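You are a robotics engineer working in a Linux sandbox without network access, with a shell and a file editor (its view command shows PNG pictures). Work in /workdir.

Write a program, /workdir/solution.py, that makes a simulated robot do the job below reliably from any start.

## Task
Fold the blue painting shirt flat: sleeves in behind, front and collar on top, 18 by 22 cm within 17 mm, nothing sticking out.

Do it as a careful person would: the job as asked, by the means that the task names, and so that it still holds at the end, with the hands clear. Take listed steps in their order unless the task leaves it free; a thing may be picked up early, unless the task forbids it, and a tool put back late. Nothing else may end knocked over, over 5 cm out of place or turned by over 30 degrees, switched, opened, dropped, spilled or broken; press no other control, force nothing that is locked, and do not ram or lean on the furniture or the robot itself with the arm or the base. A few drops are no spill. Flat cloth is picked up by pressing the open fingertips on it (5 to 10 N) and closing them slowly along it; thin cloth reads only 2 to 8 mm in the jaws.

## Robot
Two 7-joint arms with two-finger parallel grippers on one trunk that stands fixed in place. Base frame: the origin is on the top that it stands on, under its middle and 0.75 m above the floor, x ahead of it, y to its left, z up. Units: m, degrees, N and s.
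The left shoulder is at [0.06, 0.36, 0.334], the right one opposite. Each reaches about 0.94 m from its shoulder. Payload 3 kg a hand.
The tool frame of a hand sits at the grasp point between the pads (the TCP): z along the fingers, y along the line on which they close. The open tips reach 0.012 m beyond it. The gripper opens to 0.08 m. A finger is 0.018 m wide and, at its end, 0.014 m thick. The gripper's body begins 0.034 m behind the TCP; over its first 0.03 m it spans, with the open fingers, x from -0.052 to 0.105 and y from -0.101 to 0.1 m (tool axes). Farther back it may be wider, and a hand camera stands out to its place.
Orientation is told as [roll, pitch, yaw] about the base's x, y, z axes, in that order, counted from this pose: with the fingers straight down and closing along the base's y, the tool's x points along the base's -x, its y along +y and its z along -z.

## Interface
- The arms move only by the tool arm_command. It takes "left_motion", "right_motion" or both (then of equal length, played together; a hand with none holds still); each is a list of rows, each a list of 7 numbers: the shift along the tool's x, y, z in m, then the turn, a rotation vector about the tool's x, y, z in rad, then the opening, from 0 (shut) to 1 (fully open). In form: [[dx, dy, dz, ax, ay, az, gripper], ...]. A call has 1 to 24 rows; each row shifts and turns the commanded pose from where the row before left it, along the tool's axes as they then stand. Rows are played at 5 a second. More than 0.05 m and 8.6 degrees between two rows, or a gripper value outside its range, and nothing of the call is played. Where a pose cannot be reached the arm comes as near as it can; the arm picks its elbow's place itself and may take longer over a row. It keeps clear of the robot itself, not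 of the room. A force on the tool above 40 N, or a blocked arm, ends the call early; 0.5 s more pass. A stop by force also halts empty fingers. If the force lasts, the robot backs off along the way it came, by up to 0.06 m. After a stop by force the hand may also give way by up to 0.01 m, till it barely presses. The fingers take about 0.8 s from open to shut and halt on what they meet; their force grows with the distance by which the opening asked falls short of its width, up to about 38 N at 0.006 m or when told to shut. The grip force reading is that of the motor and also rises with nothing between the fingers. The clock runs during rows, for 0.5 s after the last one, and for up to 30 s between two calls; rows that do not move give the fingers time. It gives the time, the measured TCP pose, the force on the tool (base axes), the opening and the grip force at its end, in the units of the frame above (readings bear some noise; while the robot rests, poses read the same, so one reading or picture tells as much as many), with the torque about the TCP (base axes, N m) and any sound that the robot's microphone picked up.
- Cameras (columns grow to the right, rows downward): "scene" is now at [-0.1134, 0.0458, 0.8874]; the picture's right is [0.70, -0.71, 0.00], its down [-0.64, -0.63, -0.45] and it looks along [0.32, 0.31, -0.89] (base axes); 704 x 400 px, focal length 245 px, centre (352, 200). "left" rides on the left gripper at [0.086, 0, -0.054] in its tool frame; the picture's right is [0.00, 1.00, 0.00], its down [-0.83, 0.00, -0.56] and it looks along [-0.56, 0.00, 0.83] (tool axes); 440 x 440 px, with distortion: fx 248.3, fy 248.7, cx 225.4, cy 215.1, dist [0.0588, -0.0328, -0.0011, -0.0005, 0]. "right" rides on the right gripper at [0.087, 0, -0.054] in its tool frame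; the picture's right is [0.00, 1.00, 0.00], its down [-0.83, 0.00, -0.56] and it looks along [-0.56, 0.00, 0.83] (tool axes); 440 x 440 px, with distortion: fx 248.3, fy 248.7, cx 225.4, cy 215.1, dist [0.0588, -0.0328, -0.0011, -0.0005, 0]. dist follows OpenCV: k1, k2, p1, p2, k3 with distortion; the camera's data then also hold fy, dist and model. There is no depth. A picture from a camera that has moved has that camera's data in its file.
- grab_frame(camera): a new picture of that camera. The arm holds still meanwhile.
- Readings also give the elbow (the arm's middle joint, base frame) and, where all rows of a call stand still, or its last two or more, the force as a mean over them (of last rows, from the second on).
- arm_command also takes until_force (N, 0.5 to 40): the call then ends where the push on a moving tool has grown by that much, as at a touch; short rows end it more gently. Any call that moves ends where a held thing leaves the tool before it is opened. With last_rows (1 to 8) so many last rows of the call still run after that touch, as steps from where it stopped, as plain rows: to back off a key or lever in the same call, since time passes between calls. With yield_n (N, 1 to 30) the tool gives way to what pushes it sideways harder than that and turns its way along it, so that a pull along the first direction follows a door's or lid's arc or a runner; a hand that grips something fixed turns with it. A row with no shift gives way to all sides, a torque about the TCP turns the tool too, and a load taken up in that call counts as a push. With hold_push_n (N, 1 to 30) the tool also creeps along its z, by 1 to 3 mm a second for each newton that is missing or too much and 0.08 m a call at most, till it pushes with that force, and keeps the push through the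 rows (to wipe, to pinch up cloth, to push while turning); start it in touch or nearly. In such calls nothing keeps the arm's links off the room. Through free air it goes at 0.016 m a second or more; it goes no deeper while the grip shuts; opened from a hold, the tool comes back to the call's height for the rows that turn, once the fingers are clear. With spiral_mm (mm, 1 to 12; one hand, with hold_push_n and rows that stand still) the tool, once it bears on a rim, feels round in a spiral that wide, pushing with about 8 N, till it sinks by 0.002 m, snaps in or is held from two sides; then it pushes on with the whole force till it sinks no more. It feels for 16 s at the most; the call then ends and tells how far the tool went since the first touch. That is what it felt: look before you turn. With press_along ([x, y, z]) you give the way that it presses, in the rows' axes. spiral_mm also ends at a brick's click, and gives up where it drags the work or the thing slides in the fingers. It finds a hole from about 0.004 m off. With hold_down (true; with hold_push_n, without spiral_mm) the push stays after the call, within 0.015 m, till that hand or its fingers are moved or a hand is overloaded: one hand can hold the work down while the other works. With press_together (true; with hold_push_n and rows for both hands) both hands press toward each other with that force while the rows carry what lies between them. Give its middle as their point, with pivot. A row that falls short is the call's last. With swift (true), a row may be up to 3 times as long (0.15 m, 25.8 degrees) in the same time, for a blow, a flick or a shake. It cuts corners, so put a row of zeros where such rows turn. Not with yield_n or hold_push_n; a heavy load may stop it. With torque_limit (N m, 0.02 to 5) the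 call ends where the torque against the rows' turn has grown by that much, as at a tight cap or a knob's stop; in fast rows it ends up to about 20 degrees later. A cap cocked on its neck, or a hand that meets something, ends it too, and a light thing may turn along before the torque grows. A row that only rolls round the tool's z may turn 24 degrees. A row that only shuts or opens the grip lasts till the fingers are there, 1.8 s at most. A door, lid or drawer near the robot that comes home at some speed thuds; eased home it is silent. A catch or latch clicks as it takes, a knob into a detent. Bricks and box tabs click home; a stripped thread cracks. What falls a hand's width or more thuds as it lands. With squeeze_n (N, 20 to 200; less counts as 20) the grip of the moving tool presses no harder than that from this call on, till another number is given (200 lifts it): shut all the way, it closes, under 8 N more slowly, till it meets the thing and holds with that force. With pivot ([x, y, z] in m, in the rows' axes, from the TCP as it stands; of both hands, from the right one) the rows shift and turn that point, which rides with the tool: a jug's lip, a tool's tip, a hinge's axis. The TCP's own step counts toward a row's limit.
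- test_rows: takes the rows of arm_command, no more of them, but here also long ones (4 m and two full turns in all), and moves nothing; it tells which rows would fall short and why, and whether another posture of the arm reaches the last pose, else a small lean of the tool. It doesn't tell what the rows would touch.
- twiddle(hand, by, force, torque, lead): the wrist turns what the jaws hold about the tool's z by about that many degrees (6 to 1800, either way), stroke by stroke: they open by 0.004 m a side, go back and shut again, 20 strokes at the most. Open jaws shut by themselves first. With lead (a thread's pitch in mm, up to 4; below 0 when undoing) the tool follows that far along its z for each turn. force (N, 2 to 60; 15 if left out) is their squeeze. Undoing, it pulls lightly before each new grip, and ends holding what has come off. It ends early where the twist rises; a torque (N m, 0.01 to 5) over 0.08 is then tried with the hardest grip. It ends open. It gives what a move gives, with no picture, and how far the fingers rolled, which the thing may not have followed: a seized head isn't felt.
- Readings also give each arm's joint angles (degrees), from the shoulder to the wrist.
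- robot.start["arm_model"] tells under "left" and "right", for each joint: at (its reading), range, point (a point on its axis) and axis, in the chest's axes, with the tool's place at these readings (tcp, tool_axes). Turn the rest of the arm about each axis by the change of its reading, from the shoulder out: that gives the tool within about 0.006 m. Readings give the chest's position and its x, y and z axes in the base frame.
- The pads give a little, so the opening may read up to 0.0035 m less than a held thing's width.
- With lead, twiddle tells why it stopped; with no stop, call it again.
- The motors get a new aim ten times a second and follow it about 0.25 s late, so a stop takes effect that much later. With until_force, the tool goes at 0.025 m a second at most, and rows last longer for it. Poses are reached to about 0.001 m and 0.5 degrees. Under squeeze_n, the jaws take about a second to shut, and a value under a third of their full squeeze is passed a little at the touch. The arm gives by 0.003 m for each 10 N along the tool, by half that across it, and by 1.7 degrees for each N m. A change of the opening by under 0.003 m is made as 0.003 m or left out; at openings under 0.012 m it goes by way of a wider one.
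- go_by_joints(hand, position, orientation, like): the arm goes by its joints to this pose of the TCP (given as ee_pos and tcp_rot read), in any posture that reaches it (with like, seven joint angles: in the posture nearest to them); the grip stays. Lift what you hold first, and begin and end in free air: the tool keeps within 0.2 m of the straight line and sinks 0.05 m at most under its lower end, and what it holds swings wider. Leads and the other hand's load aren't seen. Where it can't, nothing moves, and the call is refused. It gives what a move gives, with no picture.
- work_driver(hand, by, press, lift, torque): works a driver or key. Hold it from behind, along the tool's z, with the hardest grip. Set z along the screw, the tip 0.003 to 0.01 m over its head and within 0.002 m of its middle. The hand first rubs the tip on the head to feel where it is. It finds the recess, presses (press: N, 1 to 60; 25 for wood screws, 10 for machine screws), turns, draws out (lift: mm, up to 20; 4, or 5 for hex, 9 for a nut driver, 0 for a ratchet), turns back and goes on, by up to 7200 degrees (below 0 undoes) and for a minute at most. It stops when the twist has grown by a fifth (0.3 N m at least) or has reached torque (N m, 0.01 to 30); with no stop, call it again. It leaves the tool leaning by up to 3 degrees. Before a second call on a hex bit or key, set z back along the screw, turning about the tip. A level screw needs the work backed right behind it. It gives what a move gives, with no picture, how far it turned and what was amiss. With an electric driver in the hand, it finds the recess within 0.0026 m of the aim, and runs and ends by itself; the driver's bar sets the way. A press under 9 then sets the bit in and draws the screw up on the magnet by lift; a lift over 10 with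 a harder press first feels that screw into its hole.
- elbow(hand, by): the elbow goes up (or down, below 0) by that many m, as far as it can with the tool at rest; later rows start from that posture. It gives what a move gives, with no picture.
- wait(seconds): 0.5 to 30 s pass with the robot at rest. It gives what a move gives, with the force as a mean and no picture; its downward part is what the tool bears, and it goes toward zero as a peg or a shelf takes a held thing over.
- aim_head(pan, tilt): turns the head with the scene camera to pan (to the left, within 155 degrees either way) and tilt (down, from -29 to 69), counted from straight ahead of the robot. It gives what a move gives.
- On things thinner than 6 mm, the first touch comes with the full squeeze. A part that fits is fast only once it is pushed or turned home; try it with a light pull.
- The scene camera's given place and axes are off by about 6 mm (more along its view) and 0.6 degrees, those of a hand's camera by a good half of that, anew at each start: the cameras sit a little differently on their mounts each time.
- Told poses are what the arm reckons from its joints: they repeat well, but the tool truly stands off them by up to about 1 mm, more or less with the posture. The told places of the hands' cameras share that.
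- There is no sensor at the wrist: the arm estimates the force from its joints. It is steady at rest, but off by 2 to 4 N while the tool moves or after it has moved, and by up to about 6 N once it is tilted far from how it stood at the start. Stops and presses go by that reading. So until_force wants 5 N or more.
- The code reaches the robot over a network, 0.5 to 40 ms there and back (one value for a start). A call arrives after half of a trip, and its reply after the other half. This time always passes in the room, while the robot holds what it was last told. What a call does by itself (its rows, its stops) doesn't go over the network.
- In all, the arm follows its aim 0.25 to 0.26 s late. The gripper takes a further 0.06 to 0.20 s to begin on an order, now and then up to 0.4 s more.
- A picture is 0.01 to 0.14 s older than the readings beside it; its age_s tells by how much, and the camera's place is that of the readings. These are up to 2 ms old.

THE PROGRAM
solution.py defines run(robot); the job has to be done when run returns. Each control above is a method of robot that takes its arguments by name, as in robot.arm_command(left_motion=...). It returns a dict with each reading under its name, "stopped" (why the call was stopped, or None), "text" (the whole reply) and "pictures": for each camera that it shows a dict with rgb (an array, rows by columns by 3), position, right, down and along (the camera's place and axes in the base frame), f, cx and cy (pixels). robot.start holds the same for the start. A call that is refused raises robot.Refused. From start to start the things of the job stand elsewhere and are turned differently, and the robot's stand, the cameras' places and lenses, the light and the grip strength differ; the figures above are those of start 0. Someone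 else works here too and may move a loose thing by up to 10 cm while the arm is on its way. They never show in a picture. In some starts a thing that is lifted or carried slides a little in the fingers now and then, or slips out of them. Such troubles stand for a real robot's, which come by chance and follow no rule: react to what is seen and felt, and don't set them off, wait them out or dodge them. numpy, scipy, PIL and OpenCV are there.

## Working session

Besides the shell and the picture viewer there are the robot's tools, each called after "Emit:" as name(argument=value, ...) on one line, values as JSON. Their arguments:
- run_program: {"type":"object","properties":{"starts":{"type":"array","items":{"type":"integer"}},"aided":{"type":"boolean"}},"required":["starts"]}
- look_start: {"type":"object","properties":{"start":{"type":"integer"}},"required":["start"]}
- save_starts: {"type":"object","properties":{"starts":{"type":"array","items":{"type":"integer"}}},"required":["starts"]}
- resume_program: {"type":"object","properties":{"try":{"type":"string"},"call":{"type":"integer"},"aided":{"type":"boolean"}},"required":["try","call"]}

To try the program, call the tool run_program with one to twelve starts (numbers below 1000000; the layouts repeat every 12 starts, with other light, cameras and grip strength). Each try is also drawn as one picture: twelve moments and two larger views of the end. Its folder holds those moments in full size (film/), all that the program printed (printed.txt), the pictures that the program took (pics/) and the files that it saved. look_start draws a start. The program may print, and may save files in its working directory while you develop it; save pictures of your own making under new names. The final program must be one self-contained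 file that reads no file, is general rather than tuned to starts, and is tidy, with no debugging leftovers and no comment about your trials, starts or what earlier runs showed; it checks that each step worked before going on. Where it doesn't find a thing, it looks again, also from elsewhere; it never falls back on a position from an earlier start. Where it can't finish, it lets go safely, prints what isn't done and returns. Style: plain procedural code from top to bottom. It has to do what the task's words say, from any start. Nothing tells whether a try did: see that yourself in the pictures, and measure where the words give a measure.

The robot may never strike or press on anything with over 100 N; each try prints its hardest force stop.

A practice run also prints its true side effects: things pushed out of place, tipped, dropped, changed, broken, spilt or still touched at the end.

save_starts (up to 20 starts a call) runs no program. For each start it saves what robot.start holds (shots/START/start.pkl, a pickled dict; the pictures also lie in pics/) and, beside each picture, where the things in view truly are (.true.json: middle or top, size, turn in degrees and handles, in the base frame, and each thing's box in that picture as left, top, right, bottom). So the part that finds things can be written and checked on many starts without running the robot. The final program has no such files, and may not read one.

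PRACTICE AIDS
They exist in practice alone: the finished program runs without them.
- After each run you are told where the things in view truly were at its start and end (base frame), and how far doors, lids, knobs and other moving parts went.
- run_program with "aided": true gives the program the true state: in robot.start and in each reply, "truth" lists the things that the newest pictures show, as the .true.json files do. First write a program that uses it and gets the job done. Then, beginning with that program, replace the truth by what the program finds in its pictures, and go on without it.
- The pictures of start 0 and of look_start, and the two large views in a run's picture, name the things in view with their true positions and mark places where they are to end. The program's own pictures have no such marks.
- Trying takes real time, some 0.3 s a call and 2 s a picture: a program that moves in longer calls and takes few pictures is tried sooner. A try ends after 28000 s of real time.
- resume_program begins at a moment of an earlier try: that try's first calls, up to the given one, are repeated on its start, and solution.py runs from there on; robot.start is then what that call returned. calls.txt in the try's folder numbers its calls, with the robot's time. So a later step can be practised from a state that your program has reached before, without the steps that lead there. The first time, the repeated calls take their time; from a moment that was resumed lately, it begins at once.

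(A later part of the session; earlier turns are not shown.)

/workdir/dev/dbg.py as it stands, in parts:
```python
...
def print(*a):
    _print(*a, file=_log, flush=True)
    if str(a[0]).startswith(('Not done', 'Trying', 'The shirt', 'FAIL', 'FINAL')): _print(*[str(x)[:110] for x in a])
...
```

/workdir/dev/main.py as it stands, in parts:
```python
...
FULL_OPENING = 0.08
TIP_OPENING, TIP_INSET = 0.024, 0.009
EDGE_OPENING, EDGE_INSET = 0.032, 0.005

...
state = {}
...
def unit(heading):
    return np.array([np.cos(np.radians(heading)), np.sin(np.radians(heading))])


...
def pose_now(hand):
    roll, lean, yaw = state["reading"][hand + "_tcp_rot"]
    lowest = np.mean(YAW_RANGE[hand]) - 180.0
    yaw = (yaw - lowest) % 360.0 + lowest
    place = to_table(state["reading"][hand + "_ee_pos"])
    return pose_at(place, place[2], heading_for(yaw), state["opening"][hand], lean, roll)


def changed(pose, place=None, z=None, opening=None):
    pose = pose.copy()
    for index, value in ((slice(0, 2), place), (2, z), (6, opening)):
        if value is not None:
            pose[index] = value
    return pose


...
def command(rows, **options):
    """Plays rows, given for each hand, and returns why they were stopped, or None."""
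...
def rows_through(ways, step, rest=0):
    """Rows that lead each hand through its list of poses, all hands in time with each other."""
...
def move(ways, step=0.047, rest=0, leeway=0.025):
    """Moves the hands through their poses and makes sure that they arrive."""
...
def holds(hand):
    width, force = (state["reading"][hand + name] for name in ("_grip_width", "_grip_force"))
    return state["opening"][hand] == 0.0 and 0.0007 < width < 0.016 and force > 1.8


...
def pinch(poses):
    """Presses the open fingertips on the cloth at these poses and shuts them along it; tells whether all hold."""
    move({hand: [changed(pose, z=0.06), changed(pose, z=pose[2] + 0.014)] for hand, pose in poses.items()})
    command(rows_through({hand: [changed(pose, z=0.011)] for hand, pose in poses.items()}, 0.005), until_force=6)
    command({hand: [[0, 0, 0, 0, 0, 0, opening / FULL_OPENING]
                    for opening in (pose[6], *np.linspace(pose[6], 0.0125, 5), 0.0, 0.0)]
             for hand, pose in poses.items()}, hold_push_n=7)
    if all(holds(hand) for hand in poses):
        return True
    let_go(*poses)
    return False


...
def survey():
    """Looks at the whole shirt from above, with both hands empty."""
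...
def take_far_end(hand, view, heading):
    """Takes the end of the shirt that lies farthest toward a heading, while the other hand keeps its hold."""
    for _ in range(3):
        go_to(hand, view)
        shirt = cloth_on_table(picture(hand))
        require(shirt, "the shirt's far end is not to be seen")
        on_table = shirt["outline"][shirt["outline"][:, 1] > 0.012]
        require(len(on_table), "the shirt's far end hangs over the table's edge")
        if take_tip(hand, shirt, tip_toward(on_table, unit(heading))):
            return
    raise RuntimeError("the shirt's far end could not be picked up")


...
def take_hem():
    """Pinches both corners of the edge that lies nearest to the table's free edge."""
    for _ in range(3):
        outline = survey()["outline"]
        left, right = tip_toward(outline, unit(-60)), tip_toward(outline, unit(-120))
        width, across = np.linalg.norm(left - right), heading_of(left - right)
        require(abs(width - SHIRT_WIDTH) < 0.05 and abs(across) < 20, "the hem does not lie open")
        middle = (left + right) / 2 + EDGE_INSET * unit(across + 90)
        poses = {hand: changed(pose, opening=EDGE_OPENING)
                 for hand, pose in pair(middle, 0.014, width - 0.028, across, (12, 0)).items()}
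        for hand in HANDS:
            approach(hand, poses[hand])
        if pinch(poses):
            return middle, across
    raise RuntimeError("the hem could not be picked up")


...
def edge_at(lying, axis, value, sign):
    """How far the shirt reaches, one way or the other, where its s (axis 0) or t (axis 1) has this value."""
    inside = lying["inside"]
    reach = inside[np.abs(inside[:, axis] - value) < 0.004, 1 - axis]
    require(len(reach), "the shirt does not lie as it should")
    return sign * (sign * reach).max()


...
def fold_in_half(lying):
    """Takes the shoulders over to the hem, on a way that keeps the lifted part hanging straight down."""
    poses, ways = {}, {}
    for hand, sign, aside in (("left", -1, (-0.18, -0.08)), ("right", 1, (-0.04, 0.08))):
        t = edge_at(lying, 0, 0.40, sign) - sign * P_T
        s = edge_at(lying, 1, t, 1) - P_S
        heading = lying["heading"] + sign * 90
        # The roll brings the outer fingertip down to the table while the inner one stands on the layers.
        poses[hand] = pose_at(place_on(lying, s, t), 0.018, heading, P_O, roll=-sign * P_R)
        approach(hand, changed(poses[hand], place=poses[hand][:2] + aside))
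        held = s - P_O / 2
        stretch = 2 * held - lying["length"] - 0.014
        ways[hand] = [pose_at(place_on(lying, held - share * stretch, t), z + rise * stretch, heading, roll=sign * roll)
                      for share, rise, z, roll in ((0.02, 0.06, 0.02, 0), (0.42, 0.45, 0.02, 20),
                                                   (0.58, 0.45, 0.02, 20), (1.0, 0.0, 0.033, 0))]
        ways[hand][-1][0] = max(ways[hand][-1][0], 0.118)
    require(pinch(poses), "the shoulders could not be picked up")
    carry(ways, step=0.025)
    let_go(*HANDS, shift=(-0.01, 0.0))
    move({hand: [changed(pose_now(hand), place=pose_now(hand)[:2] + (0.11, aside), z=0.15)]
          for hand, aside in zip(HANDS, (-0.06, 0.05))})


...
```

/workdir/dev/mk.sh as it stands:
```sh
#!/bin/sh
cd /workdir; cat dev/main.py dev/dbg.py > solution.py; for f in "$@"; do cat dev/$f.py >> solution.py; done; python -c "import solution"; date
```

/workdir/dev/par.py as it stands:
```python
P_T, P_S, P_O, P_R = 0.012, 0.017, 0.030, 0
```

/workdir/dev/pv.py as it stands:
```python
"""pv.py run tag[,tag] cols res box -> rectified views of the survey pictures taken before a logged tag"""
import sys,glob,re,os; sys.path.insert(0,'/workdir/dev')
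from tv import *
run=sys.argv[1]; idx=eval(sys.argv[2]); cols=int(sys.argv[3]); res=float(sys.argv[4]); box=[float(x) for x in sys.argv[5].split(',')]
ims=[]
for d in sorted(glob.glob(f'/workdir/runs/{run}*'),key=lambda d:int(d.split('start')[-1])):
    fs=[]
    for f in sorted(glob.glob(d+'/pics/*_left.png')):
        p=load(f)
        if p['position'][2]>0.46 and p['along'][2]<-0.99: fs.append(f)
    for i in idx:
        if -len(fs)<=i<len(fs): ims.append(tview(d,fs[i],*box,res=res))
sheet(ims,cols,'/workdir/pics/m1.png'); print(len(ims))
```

View /workdir/pics/m1.png

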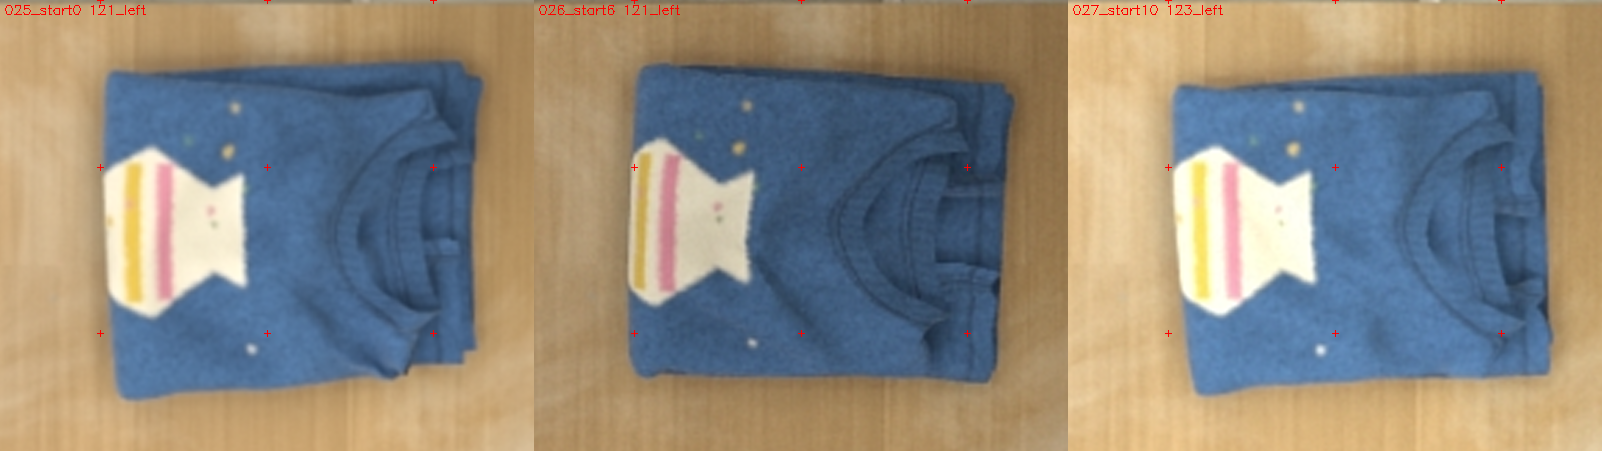

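```bash
cd /workdir && cat > dev/pin.py <<'EOF'
"""pin.py RUN: width/force after each pinch, and after the move that follows"""
import sys,glob,re
for d in sorted(glob.glob(f'/workdir/runs/{sys.argv[1]}_*'),key=lambda d:int(d.split('start')[-1])):
    L=open(d+'/log.txt').read().split('\n'); out=[]
    for i,l in enumerate(L):
        if l.startswith('STAGE'): out.append('S'+l.split()[3])
        if l.startswith('MISS'): out.append('MISS')
        if 'hold_push' in l:
            out.append('/'.join('%s%s:%s'%m for m in re.findall(r'\| (\w) [^|]*? w(\d+\.\d) g(\d+)',l)))
    print(d.split('start')[-1].rjust(2),' '.join(out))
EOF
python dev/pin.py 024; python dev/pv.py 024_start8 "[2,3,4,5]" 4 0.001 0.04,0.56,0.0,0.44; grep -B1 hold_push runs/024_start8/log.txt | cut -c1-200 | tail -9
```

```text
 0 S0 l2.6:6 r2.0:38 l3.2:6/r3.2:6 S1 l3.9:8/r3.2:12 S2 l3.1:6/r2.9:5 S3 l0.0:30/r3.6:7 MISS S3 l0.0:29/r3.7:38 MISS S3 l0.0:30/r3.4:38 MISS
 1 S0 l1.8:44 r3.0:7 l2.4:43/r4.5:6 S1 l3.6:44/r5.7:8 S2 l3.9:15/r1.2:43 S3 l2.4:8/r3.3:11 S4
 2 S0 l2.2:20 r4.4:2 l4.0:6/r4.2:5 S1 l4.4:5/r5.1:3 S2 l3.3:2/r5.1:3 S3 l0.0:16/r4.6:5 MISS S3 l0.0:15/r6.2:7 MISS S3 l2.2:20/r5.5:4 S4
 3 S0 l2.8:5 r3.7:9 l3.4:8/r3.7:7 S1 l2.5:38/r3.1:38 S2 l2.8:38/r2.2:38 S3 l0.6:2/r3.4:12 MISS S3 l2.2:38/r4.0:8 S4
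 4 S0 l3.7:4 S0 l1.8:28 S0 l3.9:28 S0 l3.9:4 S0 l4.1:3 S0
 5 S0 l2.4:38 r1.8:38 l3.8:7/r3.2:11 S1 l3.8:12/r3.5:12 S2 l4.2:10/r3.2:10 S3 l1.0:2/r3.8:5 MISS S3 l1.8:1/r3.5:9 MISS S3 S3
 6 S0 l3.5:6 r3.5:5 l3.5:5/r3.2:8 S1 l3.5:26/r4.2:26 S2 l3.2:8/r3.2:9 S3 l2.8:2/r4.2:7 S4
 7 S0 l3.2:4 S0 l4.3:10 S0 l4.3:8 S0 l4.3:30 S0 l4.0:5 S0
 8 S0 l2.7:3 r3.6:4 l4.2:9/r3.6:6 S1 l3.6:29/r3.3:5 S2 l2.1:3/r0.6:2 MISS S2 l3.0:5/r0.0:22 MISS S2 l3.6:8/r0.0:22 MISS S2
 9 S0 l3.6:14 r3.2:4 l2.8:9/r3.2:8 S1 l4.0:11/r3.2:5 S2 l4.0:12/r3.2:6 S3 l2.4:8/r2.8:8 S4
10 S0 l1.9:30 r3.2:5 l3.5:6/r3.2:8 S1 l4.5:6/r2.9:30 S2 l2.9:5/r2.2:30 S3 l1.6:30/r2.9:30 S4
11 S0 l2.1:22 r2.3:22 l3.2:5/r3.8:5 S1 l4.0:2/r3.6:3 S2 l2.7:4/r3.8:5 S3 l1.7:22/r3.4:4 S4
4
--
171.1/599 n=4 until_force | l 0.438 0.335 0.015 -159 F[0 0 3] w32.7 g0 J[ 63  23   5 150] e0.62 | r 0.100 0.280 0.016 1 F[-1  0  3] w33.0 g0 J[ 17  24   0 148] e0.21 
183.2/652 n=8 hold_push_n | l 0.438 0.335 0.015 -159 F[-1  2  7] w2.1 g3 J[ 63  23   4 150] e0.62 | r 0.100 0.280 0.016 1 F[1 2 7] w0.6 g2 J[ 18  24  -1 148] e0.21 
--
209.7/690 n=5 until_force | l 0.438 0.342 0.015 -159 F[0 2 1] w30.0 g0 J[ 64  23   5 149] e0.62 | r 0.100 0.290 0.016 1 F[-2  2  1] w33.0 g0 J[ 18  23  -1 149] e0.21 
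217.2/725 n=8 hold_push_n | l 0.437 0.343 0.015 -159 F[1 1 6] w3.0 g5 J[ 63  23   6 149] e0.62 | r 0.099 0.290 0.016 1 F[0 2 8] w0.0 g22 J[ 17  23   0 149] e0.21 
--
243.1/757 n=4 until_force | l 0.434 0.348 0.015 -160 F[0 1 1] w29.7 g0 J[ 64  24   6 148] e0.62 | r 0.100 0.299 0.016 -0 F[-1  1  1] w33.0 g0 J[ 16  22   0 151] e0.21 
250.6/791 n=8 hold_push_n | l 0.434 0.348 0.015 -160 F[1 2 7] w3.6 g8 J[ 65  24   5 148] e0.62 | r 0.099 0.298 0.016 -0 F[0 0 7] w0.0 g22 J[ 16  23   0 150] e0.21 
```

View /workdir/pics/m1.png

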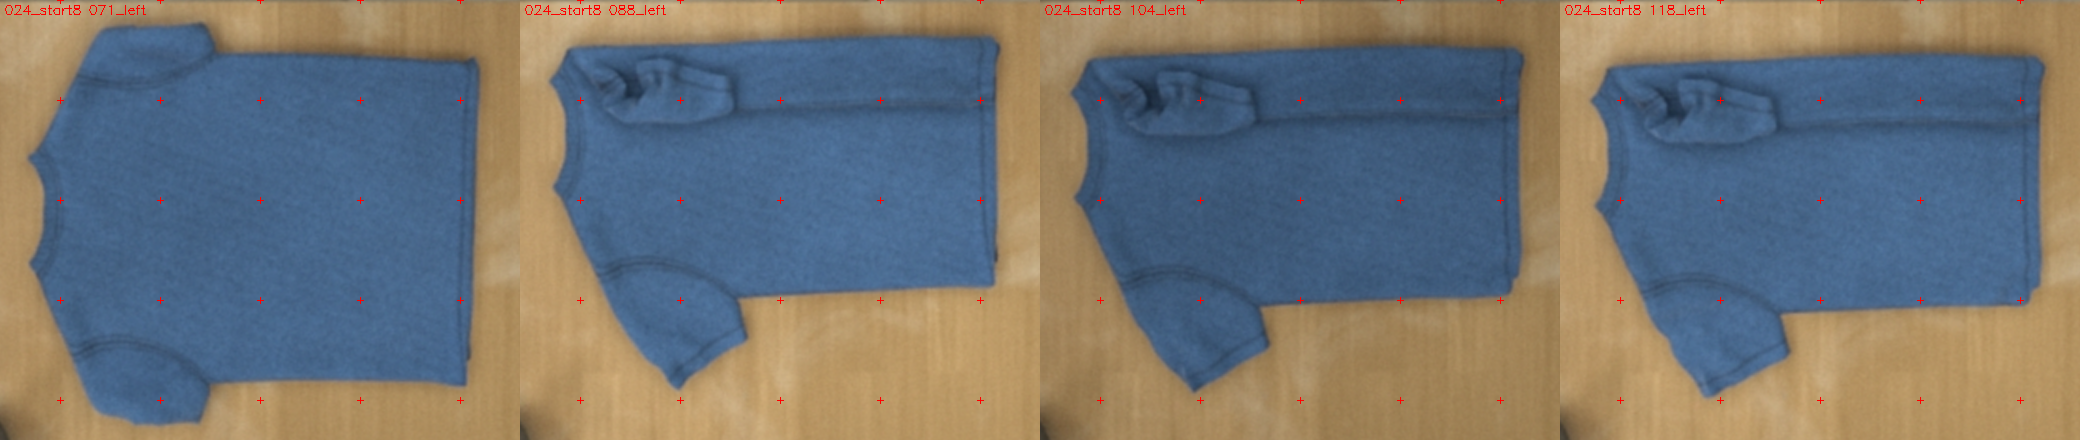

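```bash
cd /workdir && python - <<'EOF'
p='/workdir/dev/main.py'; s=open(p).read()
def rep(a,b):
    global s
    assert s.count(a)==1,(a,s.count(a))
    s=s.replace(a,b)
rep("EDGE_OPENING, EDGE_INSET = 0.032, 0.005","EDGE_OPENING, EDGE_INSET = 0.030, 0.013")
rep('''    width, force = (state["reading"][hand + name] for name in ("_grip_width", "_grip_force"))
    return state["opening"][hand] == 0.0 and 0.0007 < width < 0.016 and force > 1.8''','''    return state["opening"][hand] == 0.0 and 0.0007 < state["reading"][hand + "_grip_width"] < 0.016''')
rep("0.0125, 5), 0.0, 0.0)]","0.0125, 5), *[0.0] * 5)]")
rep('''    for _ in range(3):
        outline = survey()["outline"]''','''    for inset in (0.008, 0.012, 0.016):
        outline = survey()["outline"]''')
rep("middle = (left + right) / 2 + EDGE_INSET * unit(across + 90)","middle = (left + right) / 2 + inset * unit(across + 90)")
rep('''        t = edge_at(lying, 0, 0.40, sign) - sign * P_T
        s = edge_at(lying, 1, t, 1) - P_S''','''        t = edge_at(lying, 0, 0.40, sign) - sign * 0.012
        s = edge_at(lying, 1, t, 1) - 0.017''')
rep('''        # The roll brings the outer fingertip down to the table while the inner one stands on the layers.
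''','')
rep("0.018, heading, P_O, roll=-sign * P_R)","0.018, heading, EDGE_OPENING)")
rep("held = s - P_O / 2","held = s - EDGE_OPENING / 2")
open(p,'w').write(s)
EOF
dev/mk.sh short
```

```text
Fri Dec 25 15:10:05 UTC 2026
```

Emit:
run_program(starts=[12,13,14,15,16,17,18,19,20,21,22,23], aided=true)

```text
start 12: the program ran to its end; ended at 255 s after 106 calls; force stops 0; side effects: none; picture: runs/028_start12/film.png
truly, at the start (base frame, m): blue painting shirt middle [0.295, 0.14, 0.022], its own corners (two of the hem, then the upper outer ends) [[0.301, 0.196, 0.003], [0.298, 0.134, 0.002], [0.225, 0.143, 0.001], [0.416, 0.12, 0.002]], the middle of its top edge [0.302, 0.083, 0.002], 22% lying open
truly, at the end (base frame, m): blue painting shirt middle [0.496, -0.044, 0.014], its own corners (two of the hem, then the upper outer ends) [[0.625, -0.099, 0.011], [0.567, -0.143, 0.014], [0.471, -0.085, 0.009], [0.51, 0.038, 0.009]], the middle of its top edge [0.567, -0.094, 0.009], 29% lying open
Trying again: the shoulders could not be picked up
The shirt is folded.
FINAL 0 Sf 1 2 3 miss 3 4 [0.194 0.228] 0.038

start 13: the program ran to its end; ended at 305 s after 132 calls; force stops 0; side effects: none; picture: runs/028_start13/film.png
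truly, at the start (base frame, m): blue painting shirt middle [0.315, 0.122, 0.022], its own corners (two of the hem, then the upper outer ends) [[0.333, 0.175, 0.003], [0.317, 0.115, 0.002], [0.248, 0.14, 0.001], [0.429, 0.075, 0.002]], the middle of its top edge [0.31, 0.064, 0.002], 22% lying open
truly, at the end (base frame, m): blue painting shirt middle [0.484, -0.058, 0.014], its own corners (two of the hem, then the upper outer ends) [[0.594, -0.125, 0.025], [0.538, -0.196, 0.019], [0.436, -0.057, 0.007], [0.505, 0.006, 0.009]], the middle of its top edge [0.538, -0.112, 0.006], 29% lying open
Trying again: the shoulders could not be picked up
The shirt is folded.
FINAL 0 miss d Sf 1 2 3 miss 3 4 [0.189 0.228] 0.043

start 14: the program ran to its end; ended at 227 s after 94 calls; force stops 0; side effects: none; picture: runs/028_start14/film.png
truly, at the start (base frame, m): blue painting shirt middle [0.251, 0.139, 0.022], its own corners (two of the hem, then the upper outer ends) [[0.287, 0.182, 0.003], [0.25, 0.132, 0.002], [0.195, 0.181, 0.001], [0.339, 0.054, 0.002]], the middle of its top edge [0.224, 0.088, 0.002], 22% lying open
truly, at the end (base frame, m): blue painting shirt middle [0.498, -0.053, 0.013], its own corners (two of the hem, then the upper outer ends) [[0.599, -0.115, 0.017], [0.542, -0.168, 0.011], [0.432, -0.089, 0.009], [0.54, -0.008, 0.009]], the middle of its top edge [0.561, -0.116, 0.008], 28% lying open
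The shirt is folded.
FINAL 0 Sf 1 2 3 4 [0.19 0.22] 0.043

start 15: the program ran to its end; ended at 263 s after 105 calls; force stops 0; side effects: none; picture: runs/028_start15/film.png
truly, at the start (base frame, m): blue painting shirt middle [0.298, 0.084, 0.022], its own corners (two of the hem, then the upper outer ends) [[0.317, 0.136, 0.003], [0.3, 0.077, 0.002], [0.231, 0.103, 0.001], [0.411, 0.035, 0.002]], the middle of its top edge [0.292, 0.026, 0.002], 22% lying open
truly, at the end (base frame, m): blue painting shirt middle [0.462, -0.07, 0.014], its own corners (two of the hem, then the upper outer ends) [[0.57, -0.136, 0.012], [0.536, -0.157, 0.017], [0.415, -0.116, 0.015], [0.453, -0.014, 0.021]], the middle of its top edge [0.527, -0.131, 0.011], 27% lying open
Trying again: the shoulders could not be picked up
The shirt is folded.
FINAL 0 Sf 1 2 3 miss 3 4 [0.177 0.228] 0.042

start 16: the program ran to its end; ended at 229 s after 94 calls; force stops 1, the hardest at 40 N; side effects: none; picture: runs/028_start16/film.png
truly, at the start (base frame, m): blue painting shirt middle [0.165, 0.003, 0.022], its own corners (two of the hem, then the upper outer ends) [[0.175, 0.058, 0.003], [0.167, -0.004, 0.002], [0.095, 0.013, 0.001], [0.284, -0.028, 0.002]], the middle of its top edge [0.166, -0.055, 0.002], 22% lying open
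truly, at the end (base frame, m): blue painting shirt middle [0.418, -0.125, 0.014], its own corners (two of the hem, then the upper outer ends) [[0.531, -0.184, 0.015], [0.499, -0.223, 0.017], [0.354, -0.137, 0.01], [0.443, -0.044, 0.009]], the middle of its top edge [0.478, -0.186, 0.021], 29% lying open
The shirt is folded.
FINAL 0 Sf 1 2 3 4 [0.193 0.228] 0.038

start 17: the program ran to its end; ended at 225 s after 95 calls; force stops 0; side effects: none; picture: runs/028_start17/film.png
truly, at the start (base frame, m): blue painting shirt middle [0.22, 0.077, 0.022], its own corners (two of the hem, then the upper outer ends) [[0.237, 0.13, 0.003], [0.221, 0.07, 0.002], [0.152, 0.095, 0.001], [0.334, 0.032, 0.002]], the middle of its top edge [0.215, 0.02, 0.002], 22% lying open
truly, at the end (base frame, m): blue painting shirt middle [0.463, -0.091, 0.014], its own corners (two of the hem, then the upper outer ends) [[0.571, -0.152, 0.013], [0.522, -0.203, 0.017], [0.389, -0.112, 0.01], [0.498, -0.034, 0.012]], the middle of its top edge [0.527, -0.144, 0.012], 28% lying open
The shirt is folded.
FINAL 0 Sf 1 2 3 4 [0.187 0.221] 0.046

start 18: the program ran to its end; ended at 252 s after 107 calls; force stops 0; side effects: none; picture: runs/028_start18/film.png
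truly, at the start (base frame, m): blue painting shirt middle [0.241, 0.11, 0.022], its own corners (two of the hem, then the upper outer ends) [[0.254, 0.164, 0.003], [0.243, 0.103, 0.002], [0.172, 0.122, 0.001], [0.359, 0.074, 0.002]], the middle of its top edge [0.241, 0.052, 0.002], 22% lying open
truly, at the end (base frame, m): blue painting shirt middle [0.477, -0.058, 0.014], its own corners (two of the hem, then the upper outer ends) [[0.615, -0.102, 0.021], [0.572, -0.16, 0.024], [0.45, -0.099, 0.015], [0.525, -0.011, 0.016]], the middle of its top edge [0.45, -0.119, 0.025], 29% lying open
Trying again: a move was stopped: stopped in row 3 (left hand): the held thing left the tool; the commanded pose is now the 
Not done: the shirt is not folded as asked.
FINAL 0 Sf 1 2 3 0 0 [0.194 0.236] 0.055

start 19: the program ran to its end; ended at 958 s after 458 calls; force stops 2, the hardest at 40 N; side effects: none; picture: runs/028_start19/film.png
truly, at the start (base frame, m): blue painting shirt middle [0.217, 0.022, 0.022], its own corners (two of the hem, then the upper outer ends) [[0.254, 0.064, 0.003], [0.216, 0.015, 0.002], [0.162, 0.066, 0.001], [0.303, -0.066, 0.002]], the middle of its top edge [0.189, -0.028, 0.002], 22% lying open
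truly, at the end (base frame, m): blue painting shirt middle [0.311, -0.103, 0.017], its own corners (two of the hem, then the upper outer ends) [[0.294, 0.025, 0.002], [0.12, 0.057, 0.017], [0.356, 0.012, 0.001], [0.393, -0.245, 0.012]], the middle of its top edge [0.418, -0.215, 0.001], 37% lying open
Trying again: the sleeves were not found
Trying again: the shirt could not be picked up
Trying again: the shirt could not be picked up
Not done: the shirt is not folded as asked.
FINAL 0 Sf 1 0 d d d d d d S 0 miss S miss d S d d miss 0 0 0 0.06

start 20: the program ran to its end; ended at 294 s after 117 calls; force stops 0; side effects: none; picture: runs/028_start20/film.png
truly, at the start (base frame, m): blue painting shirt middle [0.251, 0.102, 0.022], its own corners (two of the hem, then the upper outer ends) [[0.247, 0.157, 0.003], [0.255, 0.096, 0.002], [0.181, 0.093, 0.001], [0.374, 0.102, 0.002]], the middle of its top edge [0.267, 0.046, 0.002], 22% lying open
truly, at the end (base frame, m): blue painting shirt middle [0.493, -0.029, 0.015], its own corners (two of the hem, then the upper outer ends) [[0.607, -0.085, 0.018], [0.572, -0.125, 0.009], [0.426, -0.024, 0.008], [0.519, 0.035, 0.013]], the middle of its top edge [0.536, -0.102, 0.018], 28% lying open
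Trying again: the far side could not be picked up
Trying again: a move was stopped: stopped in row 4 (left hand): the held thing left the tool; the commanded pose is now the 
The shirt is folded.
FINAL 0 Sf 1 miss 1 2 3 3 4 [0.192 0.227] 0.041

start 21: the program ran to its end; ended at 230 s after 94 calls; force stops 0; side effects: none; picture: runs/028_start21/film.png
truly, at the start (base frame, m): blue painting shirt middle [0.31, 0.127, 0.022], its own corners (two of the hem, then the upper outer ends) [[0.321, 0.181, 0.003], [0.312, 0.12, 0.002], [0.24, 0.138, 0.001], [0.428, 0.094, 0.002]], the middle of its top edge [0.311, 0.069, 0.002], 22% lying open
truly, at the end (base frame, m): blue painting shirt middle [0.499, -0.054, 0.013], its own corners (two of the hem, then the upper outer ends) [[0.616, -0.113, 0.018], [0.57, -0.164, 0.01], [0.453, -0.076, 0.009], [0.489, -0.001, 0.009]], the middle of its top edge [0.554, -0.112, 0.017], 28% lying open
The shirt is folded.
FINAL 0 Sf 1 2 3 4 [0.18  0.221] 0.052

start 22: the program ran to its end; ended at 259 s after 107 calls; force stops 0; side effects: none; picture: runs/028_start22/film.png
truly, at the start (base frame, m): blue painting shirt middle [0.246, 0.092, 0.022], its own corners (two of the hem, then the upper outer ends) [[0.274, 0.14, 0.003], [0.246, 0.085, 0.002], [0.184, 0.125, 0.001], [0.347, 0.022, 0.002]], the middle of its top edge [0.228, 0.037, 0.002], 22% lying open
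truly, at the end (base frame, m): blue painting shirt middle [0.484, -0.054, 0.014], its own corners (two of the hem, then the upper outer ends) [[0.6, -0.103, 0.025], [0.546, -0.159, 0.018], [0.453, -0.102, 0.008], [0.492, -0.034, 0.012]], the middle of its top edge [0.494, -0.1, 0.034], 29% lying open
Trying again: a move was stopped: stopped in row 6 (left hand): the held thing left the tool; the commanded pose is now the 
Not done: the shirt is not folded as asked.
FINAL 0 Sf 1 2 3 3 0 [0.194 0.222] 0.059

start 23: the program ran to its end; ended at 225 s after 94 calls; force stops 0; side effects: none; picture: runs/028_start23/film.png
truly, at the start (base frame, m): blue painting shirt middle [0.302, 0.081, 0.022], its own corners (two of the hem, then the upper outer ends) [[0.314, 0.135, 0.003], [0.304, 0.074, 0.002], [0.233, 0.092, 0.001], [0.42, 0.047, 0.002]], the middle of its top edge [0.302, 0.023, 0.002], 22% lying open
truly, at the end (base frame, m): blue painting shirt middle [0.503, -0.046, 0.014], its own corners (two of the hem, then the upper outer ends) [[0.614, -0.115, 0.015], [0.563, -0.16, 0.014], [0.431, -0.048, 0.009], [0.552, 0.006, 0.012]], the middle of its top edge [0.545, -0.101, 0.022], 29% lying open
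The shirt is folded.
FINAL 0 Sf 1 2 3 4 [0.183 0.224] 0.048
```

```bash
cd /workdir; python dev/pin.py 028; python dev/tv.py 028 left -1: 4 0.0007 0.04,0.36,0.0,0.27; grep -h "STAGE" runs/028_start19/log.txt | head -4;  grep -E "HANG" runs/028_start19/log.txt runs/028_start13/log.txt
```

```text
12 S0 l1.9:36 r1.9:36 l4.7:6/r2.5:36 S1 l4.3:9/r2.2:36 S2 l2.2:36/r3.4:4 S3 l0.0:28/r4.3:7 MISS S3 l4.0:4/r5.0:10 S4
13 S0 l3.2:4 r0.0:27 MISS r2.0:35 r3.0:4 l4.3:9/r4.5:7 S1 l2.2:35/r3.5:35 S2 l1.3:35/r2.7:6 S3 l0.0:27/r0.0:27 MISS S3 l2.0:35/r4.5:7 S4
14 S0 l3.4:7 r4.3:5 l3.7:6/r3.4:9 S1 l4.0:8/r3.7:10 S2 l2.2:37/r3.4:6 S3 l3.7:6/r4.7:8 S4
15 S0 l2.5:33 r2.8:6 l3.0:7/r2.1:33 S1 l3.0:6/r3.2:4 S2 l3.0:33/r3.2:33 S3 l0.0:26/r3.7:33 MISS S3 l3.5:7/r3.7:33 S4
16 S0 l4.0:4 r4.4:3 l3.2:3/r3.2:8 S1 l3.6:5/r4.0:5 S2 l3.4:6/r3.0:6 S3 l3.4:3/r3.6:3 S4
17 S0 l3.1:4 r3.5:4 l3.1:7/r3.3:4 S1 l4.8:9/r3.5:8 S2 l3.3:31/r2.6:31 S3 l2.2:30/r5.1:8 S4
18 S0 l2.6:5 r3.4:4 l2.6:3/r3.8:4 S1 l3.8:6/r4.3:5 S2 l3.2:7/r3.2:4 S3 l1.4:1/r4.2:21 S0 l4.0:3 S0
19 S0 l3.8:6 r2.2:44 l1.9:44/r2.4:44 S1 l2.2:44/r4.2:10 S0 l4.8:6 r2.9:44 r4.5:9 l5.1:6 r3.4:5 l1.9:44 l3.7:5 r3.4:5 r4.6:8 l2.2:44 r2.2:45 S0 l24.5:0 MISS l3.2:5 r2.7:44 l3.0:44 r0.0:35 MISS r4.2:8 r1.9:44 l1.9:44 r4.6:5 r5.0:11 l0.0:34 MISS S0 S0
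20 S0 l2.8:8 r2.5:11 l2.8:11/r2.8:9 S1 l0.0:30/r3.4:12 MISS S1 l2.8:8/r3.6:8 S2 l2.8:6/r2.8:5 S3 l1.7:2/r4.2:11 S3 l2.2:39/r1.7:39 S4
21 S0 l3.5:6 r2.1:29 l4.2:5/r3.8:4 S1 l3.8:29/r3.8:5 S2 l3.8:29/r3.8:4 S3 l2.8:4/r4.2:7 S4
22 S0 l3.0:4 r3.9:6 l3.0:24/r3.0:7 S1 l3.9:24/r4.4:23 S2 l2.3:24/r3.7:4 S3 l1.8:24/r3.5:24 S3 l3.2:4/r3.9:24 S0
23 S0 l2.3:21 r3.1:3 l3.5:4/r3.5:6 S1 l3.9:21/r4.3:4 S2 l3.9:21/r4.7:3 S3 l2.3:21/r5.1:5 S4
12
STAGE 0 -> 0 area 0.0299 None
STAGE 1 -> 1 area 0.1391 {'origin': [0.096, 0.072], 'heading': -0.37, 'width': 0.32, 'length': 0.43}
STAGE 2 -> 0 area 0.1098 None
STAGE 1 -> 0 area 0.0528 None
runs/028_start19/log.txt:HANG span 0.508 depth 0.357 area 0.121 mid 0.004 True True
runs/028_start19/log.txt:HANG span 0.502 depth 0.339 area 0.099 mid -0.014 False False
runs/028_start19/log.txt:HANG span 0.494 depth 0.350 area 0.105 mid -0.011 False False
runs/028_start19/log.txt:HANG span 0.507 depth 0.261 area 0.088 mid 0.032 False False
runs/028_start19/log.txt:HANG span 0.507 depth 0.304 area 0.104 mid 0.028 False False
runs/028_start19/log.txt:HANG span 0.508 depth 0.300 area 0.087 mid -0.021 False False
runs/028_start19/log.txt:HANG span 0.508 depth 0.338 area 0.101 mid -0.005 False False
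runs/028_start19/log.txt:HANG span 0.504 depth 0.349 area 0.119 mid 0.003 True False
runs/028_start19/log.txt:HANG span 0.500 depth 0.339 area 0.122 mid 0.011 True False
runs/028_start19/log.txt:HANG span 0.488 depth 0.276 area 0.095 mid -0.021 False False
runs/028_start19/log.txt:HANG span 0.461 depth 0.293 area 0.091 mid -0.017 True False
runs/028_start19/log.txt:HANG span 0.507 depth 0.304 area 0.088 mid -0.006 False False
runs/028_start19/log.txt:HANG span 0.499 depth 0.282 area 0.084 mid -0.017 False False
runs/028_start13/log.txt:HANG span 0.507 depth 0.231 area 0.083 mid -0.032 False False
runs/028_start13/log.txt:HANG span 0.507 depth 0.361 area 0.119 mid -0.011 True True
```

View /workdir/pics/m1.png

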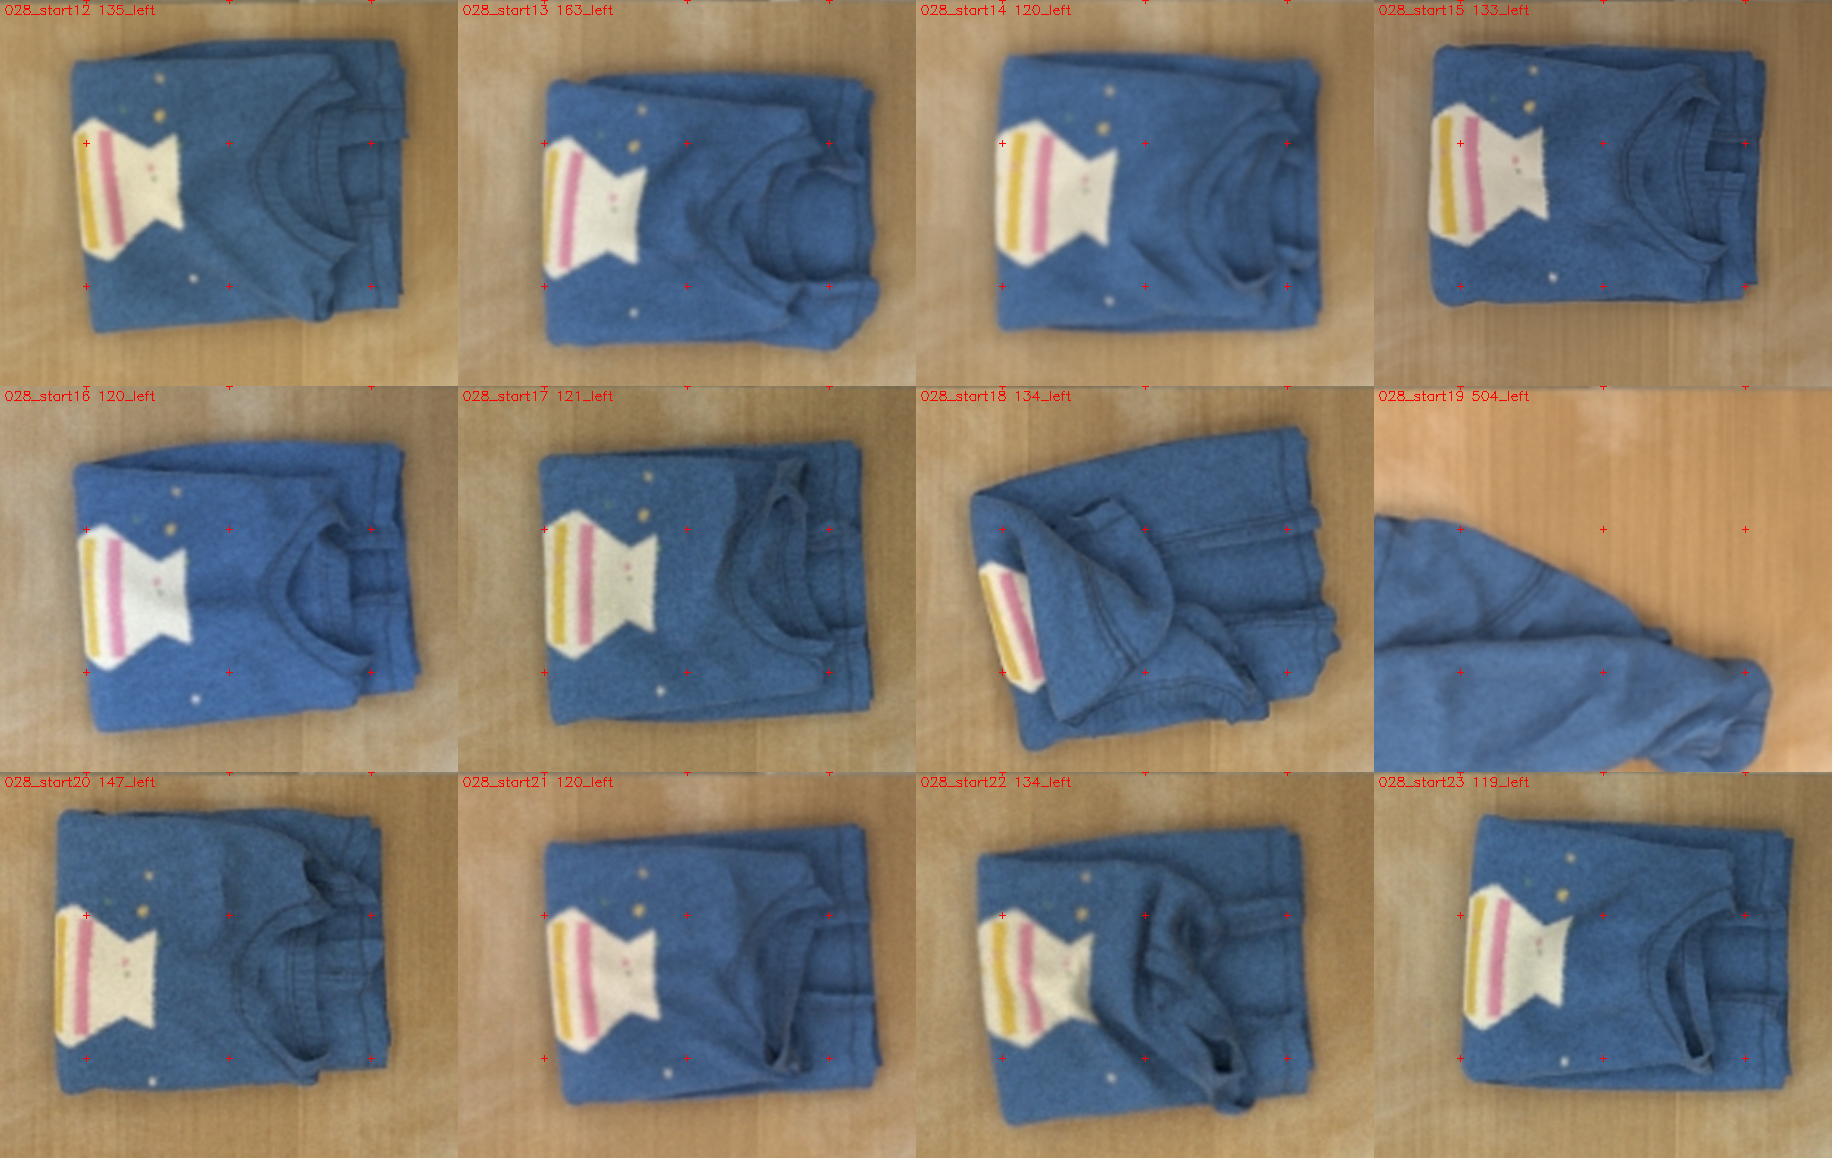

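```bash
cd /workdir && python dev/mkres.py 028 'STAGE 3 -> 3' 3; for s in 12 13 15 18 20 22 14 16; do echo == $s;  grep -m1 -A5 'STAGE 3 -> 3' runs/028_start$s/log.txt | sed -n '1p;5,6p' | cut -c1-200; done
cat > dev/x1.py <<'EOF'

def fine(h):
    x = state['reading']; p = pose_now(h)
    return '%s %.4f %.4f %.4f h%.1f l%.1f r%.1f F%s M%s w%.1f J%s' % (h[0], *p[:6], np.round(x[h+'_wrist_force'],1), np.round(x[h+'_moment'],2), 1000*x[h+'_grip_width'], x[h+'_joint angles'])
def pinch(poses):
    def tell(tag, shots=True):
        for h in poses:
            print(tag, fine(h))
            if shots: state['robot'].grab_frame(camera=h)
    move({hand: [changed(pose, z=0.06), changed(pose, z=pose[2] + 0.014)] for hand, pose in poses.items()})
    tell('over')
    command(rows_through({hand: [changed(pose, z=0.011)] for hand, pose in poses.items()}, 0.005), until_force=6)
    tell('touch', False)
    command({hand: [[0, 0, 0, 0, 0, 0, pose[6] / FULL_OPENING]] for hand, pose in poses.items()}, hold_push_n=7)
    tell('push')
    for o in (0.022, 0.0125, 0.0):
        command({hand: [[0, 0, 0, 0, 0, 0, o / FULL_OPENING]] * 2 for hand, pose in poses.items()}, hold_push_n=7)
        tell('close')
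    raise ValueError
EOF
dev/mk.sh resume x1
```

```text
028_start12 call 80 186.8
028_start13 call 106 239.2
028_start14 call 79 190.5
028_start15 call 80 193.2
028_start16 call 79 193.0
028_start17 call 80 188.7
028_start18 call 80 193.6
028_start20 call 91 224.1
028_start21 call 79 192.1
028_start22 call 80 192.9
028_start23 call 80 189.7
== 12
STAGE 3 -> 3 area 0.0780 {'origin': [0.082, 0.035], 'heading': 1.879, 'width': 0.183, 'length': 0.435}
197.3/806 n=5 until_force | l 0.493 0.070 0.017 -88 F[ 0 -1  3] w30.1 g0 J[ 28  17  -3 165] e0.64 | r 0.474 0.225 0.017 92 F[-1  3  4] w30.4 g0 J[ 63  26   4 141] e0.36 
205.6/859 n=11 hold_push_n | l 0.493 0.070 0.016 -88 F[ 0 -3  7] w0.0 g28 J[ 28  18  -3 165] e0.64 | r 0.475 0.225 0.017 92 F[1 1 7] w4.3 g7 J[ 63  27   3 141] e0.36 
== 13
STAGE 3 -> 3 area 0.0766 {'origin': [0.07, 0.056], 'heading': -2.313, 'width': 0.187, 'length': 0.438}
251.2/1110 n=5 until_force | l 0.482 0.070 0.017 -93 F[1 0 6] w30.0 g0 J[-21  25  34 157] e0.67 | r 0.478 0.206 0.017 88 F[1 1 3] w29.5 g0 J[ 63  28   4 138] e0.36 
254.8/1130 n=11 hold_push_n | l 0.481 0.071 0.016 -93 F[4 0 7] w0.0 g27 J[-20  25  34 157] e0.67 | r 0.478 0.206 0.017 87 F[1 0 6] w0.0 g27 J[ 63  28   4 138] e0.36 
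== 15
STAGE 3 -> 3 area 0.0750 {'origin': [0.082, 0.039], 'heading': -0.921, 'width': 0.174, 'length': 0.449}
204.9/812 n=5 until_force | l 0.505 0.059 0.016 -91 F[0 1 3] w30.1 g0 J[  3  20  16 160] e0.66 | r 0.503 0.196 0.017 89 F[-1  1  1] w30.1 g0 J[ 66  26   3 141] e0.38 
213.4/866 n=11 hold_push_n | l 0.505 0.058 0.016 -91 F[2 0 7] w0.0 g26 J[  3  20  15 159] e0.66 | r 0.503 0.196 0.017 89 F[-1  1  7] w3.7 g33 J[ 66  26   4 141] e0.38 
== 18
STAGE 3 -> 3 area 0.0788 {'origin': [0.082, 0.04], 'heading': 0.656, 'width': 0.186, 'length': 0.443}
205.7/805 n=5 until_force | l 0.504 0.071 0.017 -89 F[-1  0  3] w30.1 g0 J[-20  23  32 158] e0.69 | r 0.489 0.217 0.017 91 F[0 1 1] w29.8 g0 J[ 64  28   3 138] e0.38 
214.0/852 n=11 hold_push_n | l 0.504 0.071 0.017 -89 F[ 0 -2  7] w1.4 g1 J[-19  23  31 158] e0.69 | r 0.488 0.216 0.016 91 F[1 1 7] w4.2 g21 J[ 64  28   3 138] e0.38 
== 20
STAGE 3 -> 3 area 0.0777 {'origin': [0.088, 0.03], 'heading': 1.083, 'width': 0.183, 'length': 0.439}
236.0/944 n=5 until_force | l 0.493 0.056 0.016 -89 F[0 0 2] w30.0 g0 J[-26  25  35 156] e0.70 | r 0.498 0.203 0.017 91 F[1 2 1] w29.7 g0 J[ 66  30   2 134] e0.38 
244.7/988 n=11 hold_push_n | l 0.492 0.056 0.016 -89 F[ 2 -3  7] w1.7 g2 J[-25  25  35 156] e0.69 | r 0.498 0.203 0.016 91 F[2 3 7] w4.2 g11 J[ 65  30   3 134] e0.38 
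== 22
STAGE 3 -> 3 area 0.0789 {'origin': [0.081, 0.046], 'heading': -0.507, 'width': 0.186, 'length': 0.441}
204.8/804 n=5 until_force | l 0.501 0.066 0.017 -90 F[-2 -1  4] w29.9 g0 J[-25  25  36 158] e0.70 | r 0.490 0.214 0.017 89 F[0 0 2] w30.1 g0 J[ 64  28   3 137] e0.37 
208.9/831 n=11 hold_push_n | l 0.500 0.066 0.016 -90 F[ 1 -3  8] w1.8 g24 J[-25  25  35 157] e0.69 | r 0.490 0.214 0.017 89 F[ 1 -1  8] w3.5 g24 J[ 64  28   4 137] e0.37 
== 14
STAGE 3 -> 3 area 0.0791 {'origin': [0.081, 0.043], 'heading': -0.737, 'width': 0.189, 'length': 0.446}
202.5/852 n=5 until_force | l 0.500 0.064 0.017 -91 F[-3 -1  1] w30.1 g0 J[-26  25  37 157] e0.70 | r 0.495 0.206 0.017 90 F[-2 -3  2] w30.1 g0 J[ 63  28   4 136] e0.38 
210.3/909 n=11 hold_push_n | l 0.500 0.064 0.016 -91 F[ 1 -1  7] w3.7 g6 J[-25  25  37 157] e0.70 | r 0.495 0.206 0.017 89 F[-1 -2  7] w4.7 g8 J[ 63  29   4 136] e0.38 
== 16
STAGE 3 -> 3 area 0.0781 {'origin': [0.078, 0.041], 'heading': -0.581, 'width': 0.182, 'length': 0.447}
203.3/839 n=5 until_force | l 0.497 0.062 0.017 -90 F[0 0 2] w30.4 g1 J[ 47  17  -6 168] e0.63 | r 0.492 0.209 0.017 89 F[0 0 2] w29.8 g0 J[ 70  22   2 153] e0.38 
211.1/899 n=11 hold_push_n | l 0.497 0.061 0.016 -91 F[ 1 -1  7] w3.4 g3 J[ 47  17  -6 167] e0.63 | r 0.492 0.209 0.017 90 F[1 0 7] w3.6 g3 J[ 70  22   2 153] e0.38 
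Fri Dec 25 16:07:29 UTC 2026
```

Emit:
resume_program(try="028_start15", call=80, aided=true)

```text
start 15: the program ran to its end; ended at 210 s after 19 calls; force stops 0; side effects: smock is still touched; picture: runs/029_start15/film.png
truly, at the start (base frame, m): blue painting shirt middle [0.298, 0.084, 0.022], its own corners (two of the hem, then the upper outer ends) [[0.317, 0.136, 0.003], [0.3, 0.077, 0.002], [0.231, 0.103, 0.001], [0.411, 0.035, 0.002]], the middle of its top edge [0.292, 0.026, 0.002], 22% lying open
truly, at the end (base frame, m): blue painting shirt middle [0.383, 0.008, 0.007], its own corners (two of the hem, then the upper outer ends) [[0.568, -0.131, 0.011], [0.529, -0.156, 0.021], [0.258, 0.074, 0.012], [0.334, 0.124, 0.013]], the middle of its top edge [0.245, 0.142, 0.003], 49% lying open
FAIL ValueError()
FINAL 3 [0.176 0.455] 0.033
```

```bash
cd /workdir; grep -E "^(over|touch|push|close|STAGE)" runs/029*/log.txt | cut -c1-200; ls runs/029*/pics; cat dev/sh.py
```

```text
STAGE 3 -> 3 area 0.0751 {'origin': [0.082, 0.039], 'heading': -0.909, 'width': 0.174, 'length': 0.449}
over l 0.5062 0.0576 0.0314 h-91.1 l-0.1 r0.2 F[0.4 1.2 1.8] M[-0.21  0.03 -0.05] w30.1 J[-1.7, 16.0, 20.8, 162.8, -68.7, 5.8, -49.1]
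over r 0.5025 0.1963 0.0324 h89.2 l-0.2 r0.1 F[-0.7  1.6  2.7] M[-0.26  0.03 -0.02] w30.1 J[65.3, 23.7, 4.3, 142.0, -7.0, 14.3, 31.9]
touch l 0.5058 0.0588 0.0165 h-91.1 l-0.1 r0.3 F[0.  1.1 4.2] M[-0.11 -0.01  0.02] w30.1 J[2.8, 20.0, 15.5, 159.5, -79.6, 5.0, -39.1]
touch r 0.5022 0.1959 0.0170 h88.7 l-0.2 r0.0 F[-0.8  0.9  1.5] M[-0.28 -0.06 -0.14] w30.1 J[66.1, 26.4, 3.5, 141.1, -7.5, 12.5, 32.8]
push l 0.5058 0.0588 0.0164 h-91.0 l-0.1 r0.4 F[-0.1  1.2  4.9] M[-0.1  -0.02  0.03] w29.9 J[2.8, 20.1, 15.5, 159.5, -79.8, 5.0, -38.9]
push r 0.5019 0.1959 0.0163 h88.7 l-0.2 r0.0 F[-0.6  1.7  4.1] M[-0.34 -0.03 -0.14] w29.9 J[66.1, 26.4, 3.4, 141.2, -7.6, 12.3, 32.8]
close l 0.5051 0.0585 0.0162 h-91.1 l0.1 r0.3 F[-2.3 -0.5  7.1] M[-0.23 -0.28 -0.01] w22.3 J[3.1, 20.1, 15.5, 159.3, -79.8, 5.3, -38.7]
close r 0.5017 0.1958 0.0160 h88.7 l-0.1 r-0.1 F[ 0.7 -1.   8.6] M[-0.36 -0.15 -0.01] w20.5 J[66.1, 26.5, 3.4, 141.1, -7.5, 12.5, 32.8]
close l 0.5048 0.0588 0.0164 h-91.1 l-0.3 r0.1 F[-1.1  2.2  6.6] M[-0.25 -0.17  0.  ] w12.4 J[2.4, 20.1, 16.0, 159.6, -78.1, 5.3, -40.5]
close r 0.5016 0.1959 0.0163 h88.6 l0.0 r-0.1 F[0.1 0.6 5.3] M[-0.28 -0.15 -0.06] w11.0 J[66.0, 26.5, 3.5, 141.0, -7.5, 12.7, 32.8]
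close l 0.5050 0.0586 0.0162 h-91.1 l0.0 r0.2 F[-1.3  1.7  9.1] M[-0.2  -0.1   0.03] w0.0 J[2.9, 20.1, 15.6, 159.4, -79.3, 5.3, -39.2]
close r 0.5020 0.1958 0.0165 h89.1 l-0.1 r0.2 F[0.8 0.8 7.4] M[-0.07 -0.1  -0.08] w3.7 J[65.4, 26.4, 4.0, 141.1, -7.4, 12.4, 32.1]
105_left.json
105_left.png
110_left.json
110_left.png
111_right.json
111_right.png
114_left.json
114_left.png
115_right.json
115_right.png
117_left.json
117_left.png
118_right.json
118_right.png
121_left.json
121_left.png
122_right.json
122_right.png
124_left.json
124_left.png
125_right.json
125_right.png
import sys,glob; sys.path.insert(0,'/workdir/dev')
from vis import *
import os
run=sys.argv[1]; pat=sys.argv[2] if len(sys.argv)>2 else ''; cols=int(sys.argv[3]) if len(sys.argv)>3 else 4; sc=float(sys.argv[4]) if len(sys.argv)>4 else 1
skip=int(sys.argv[5]) if len(sys.argv)>5 else 0
ims=[]
for d in sorted(glob.glob(f'/workdir/runs/{run}*')):
  fs=[f for f in sorted(glob.glob(d+'/pics/*.png')) if not os.path.basename(f).startswith('000_') and (not pat or any(p in os.path.basename(f) for p in pat.split(',')))]
  for f in fs[skip:]:
    b=os.path.basename(f)
    im=cv2.imread(f)
    if 'scene' in b: im=im[:,132:572].copy()
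    else: im=im[::-1,::-1].copy()
    im=cv2.resize(im,None,fx=sc,fy=sc,interpolation=cv2.INTER_AREA if sc<1 else cv2.INTER_CUBIC)
    cv2.putText(im,d.split('start')[-1]+' '+b[:-4],(4,14),0,0.45,(0,0,255),1)
    ims.append(im)
sheet(ims,cols,'/workdir/pics/m0.png'); print(len(ims))
```

```bash
cd /workdir && python - <<'EOF'
import cv2,glob,numpy as np
rows=[]
for h in ('left','right'):
    fs=[f for f in sorted(glob.glob(f'runs/029_start15/pics/1[12]*_{h}.png'))]
    rows.append(np.hstack([cv2.resize(cv2.imread(f)[210:390,145:305],None,fx=2.3,fy=2.3,interpolation=cv2.INTER_CUBIC) for f in fs]))
cv2.imwrite('pics/m0.png',np.vstack(rows))
EOF
```

```text
(no output)
```

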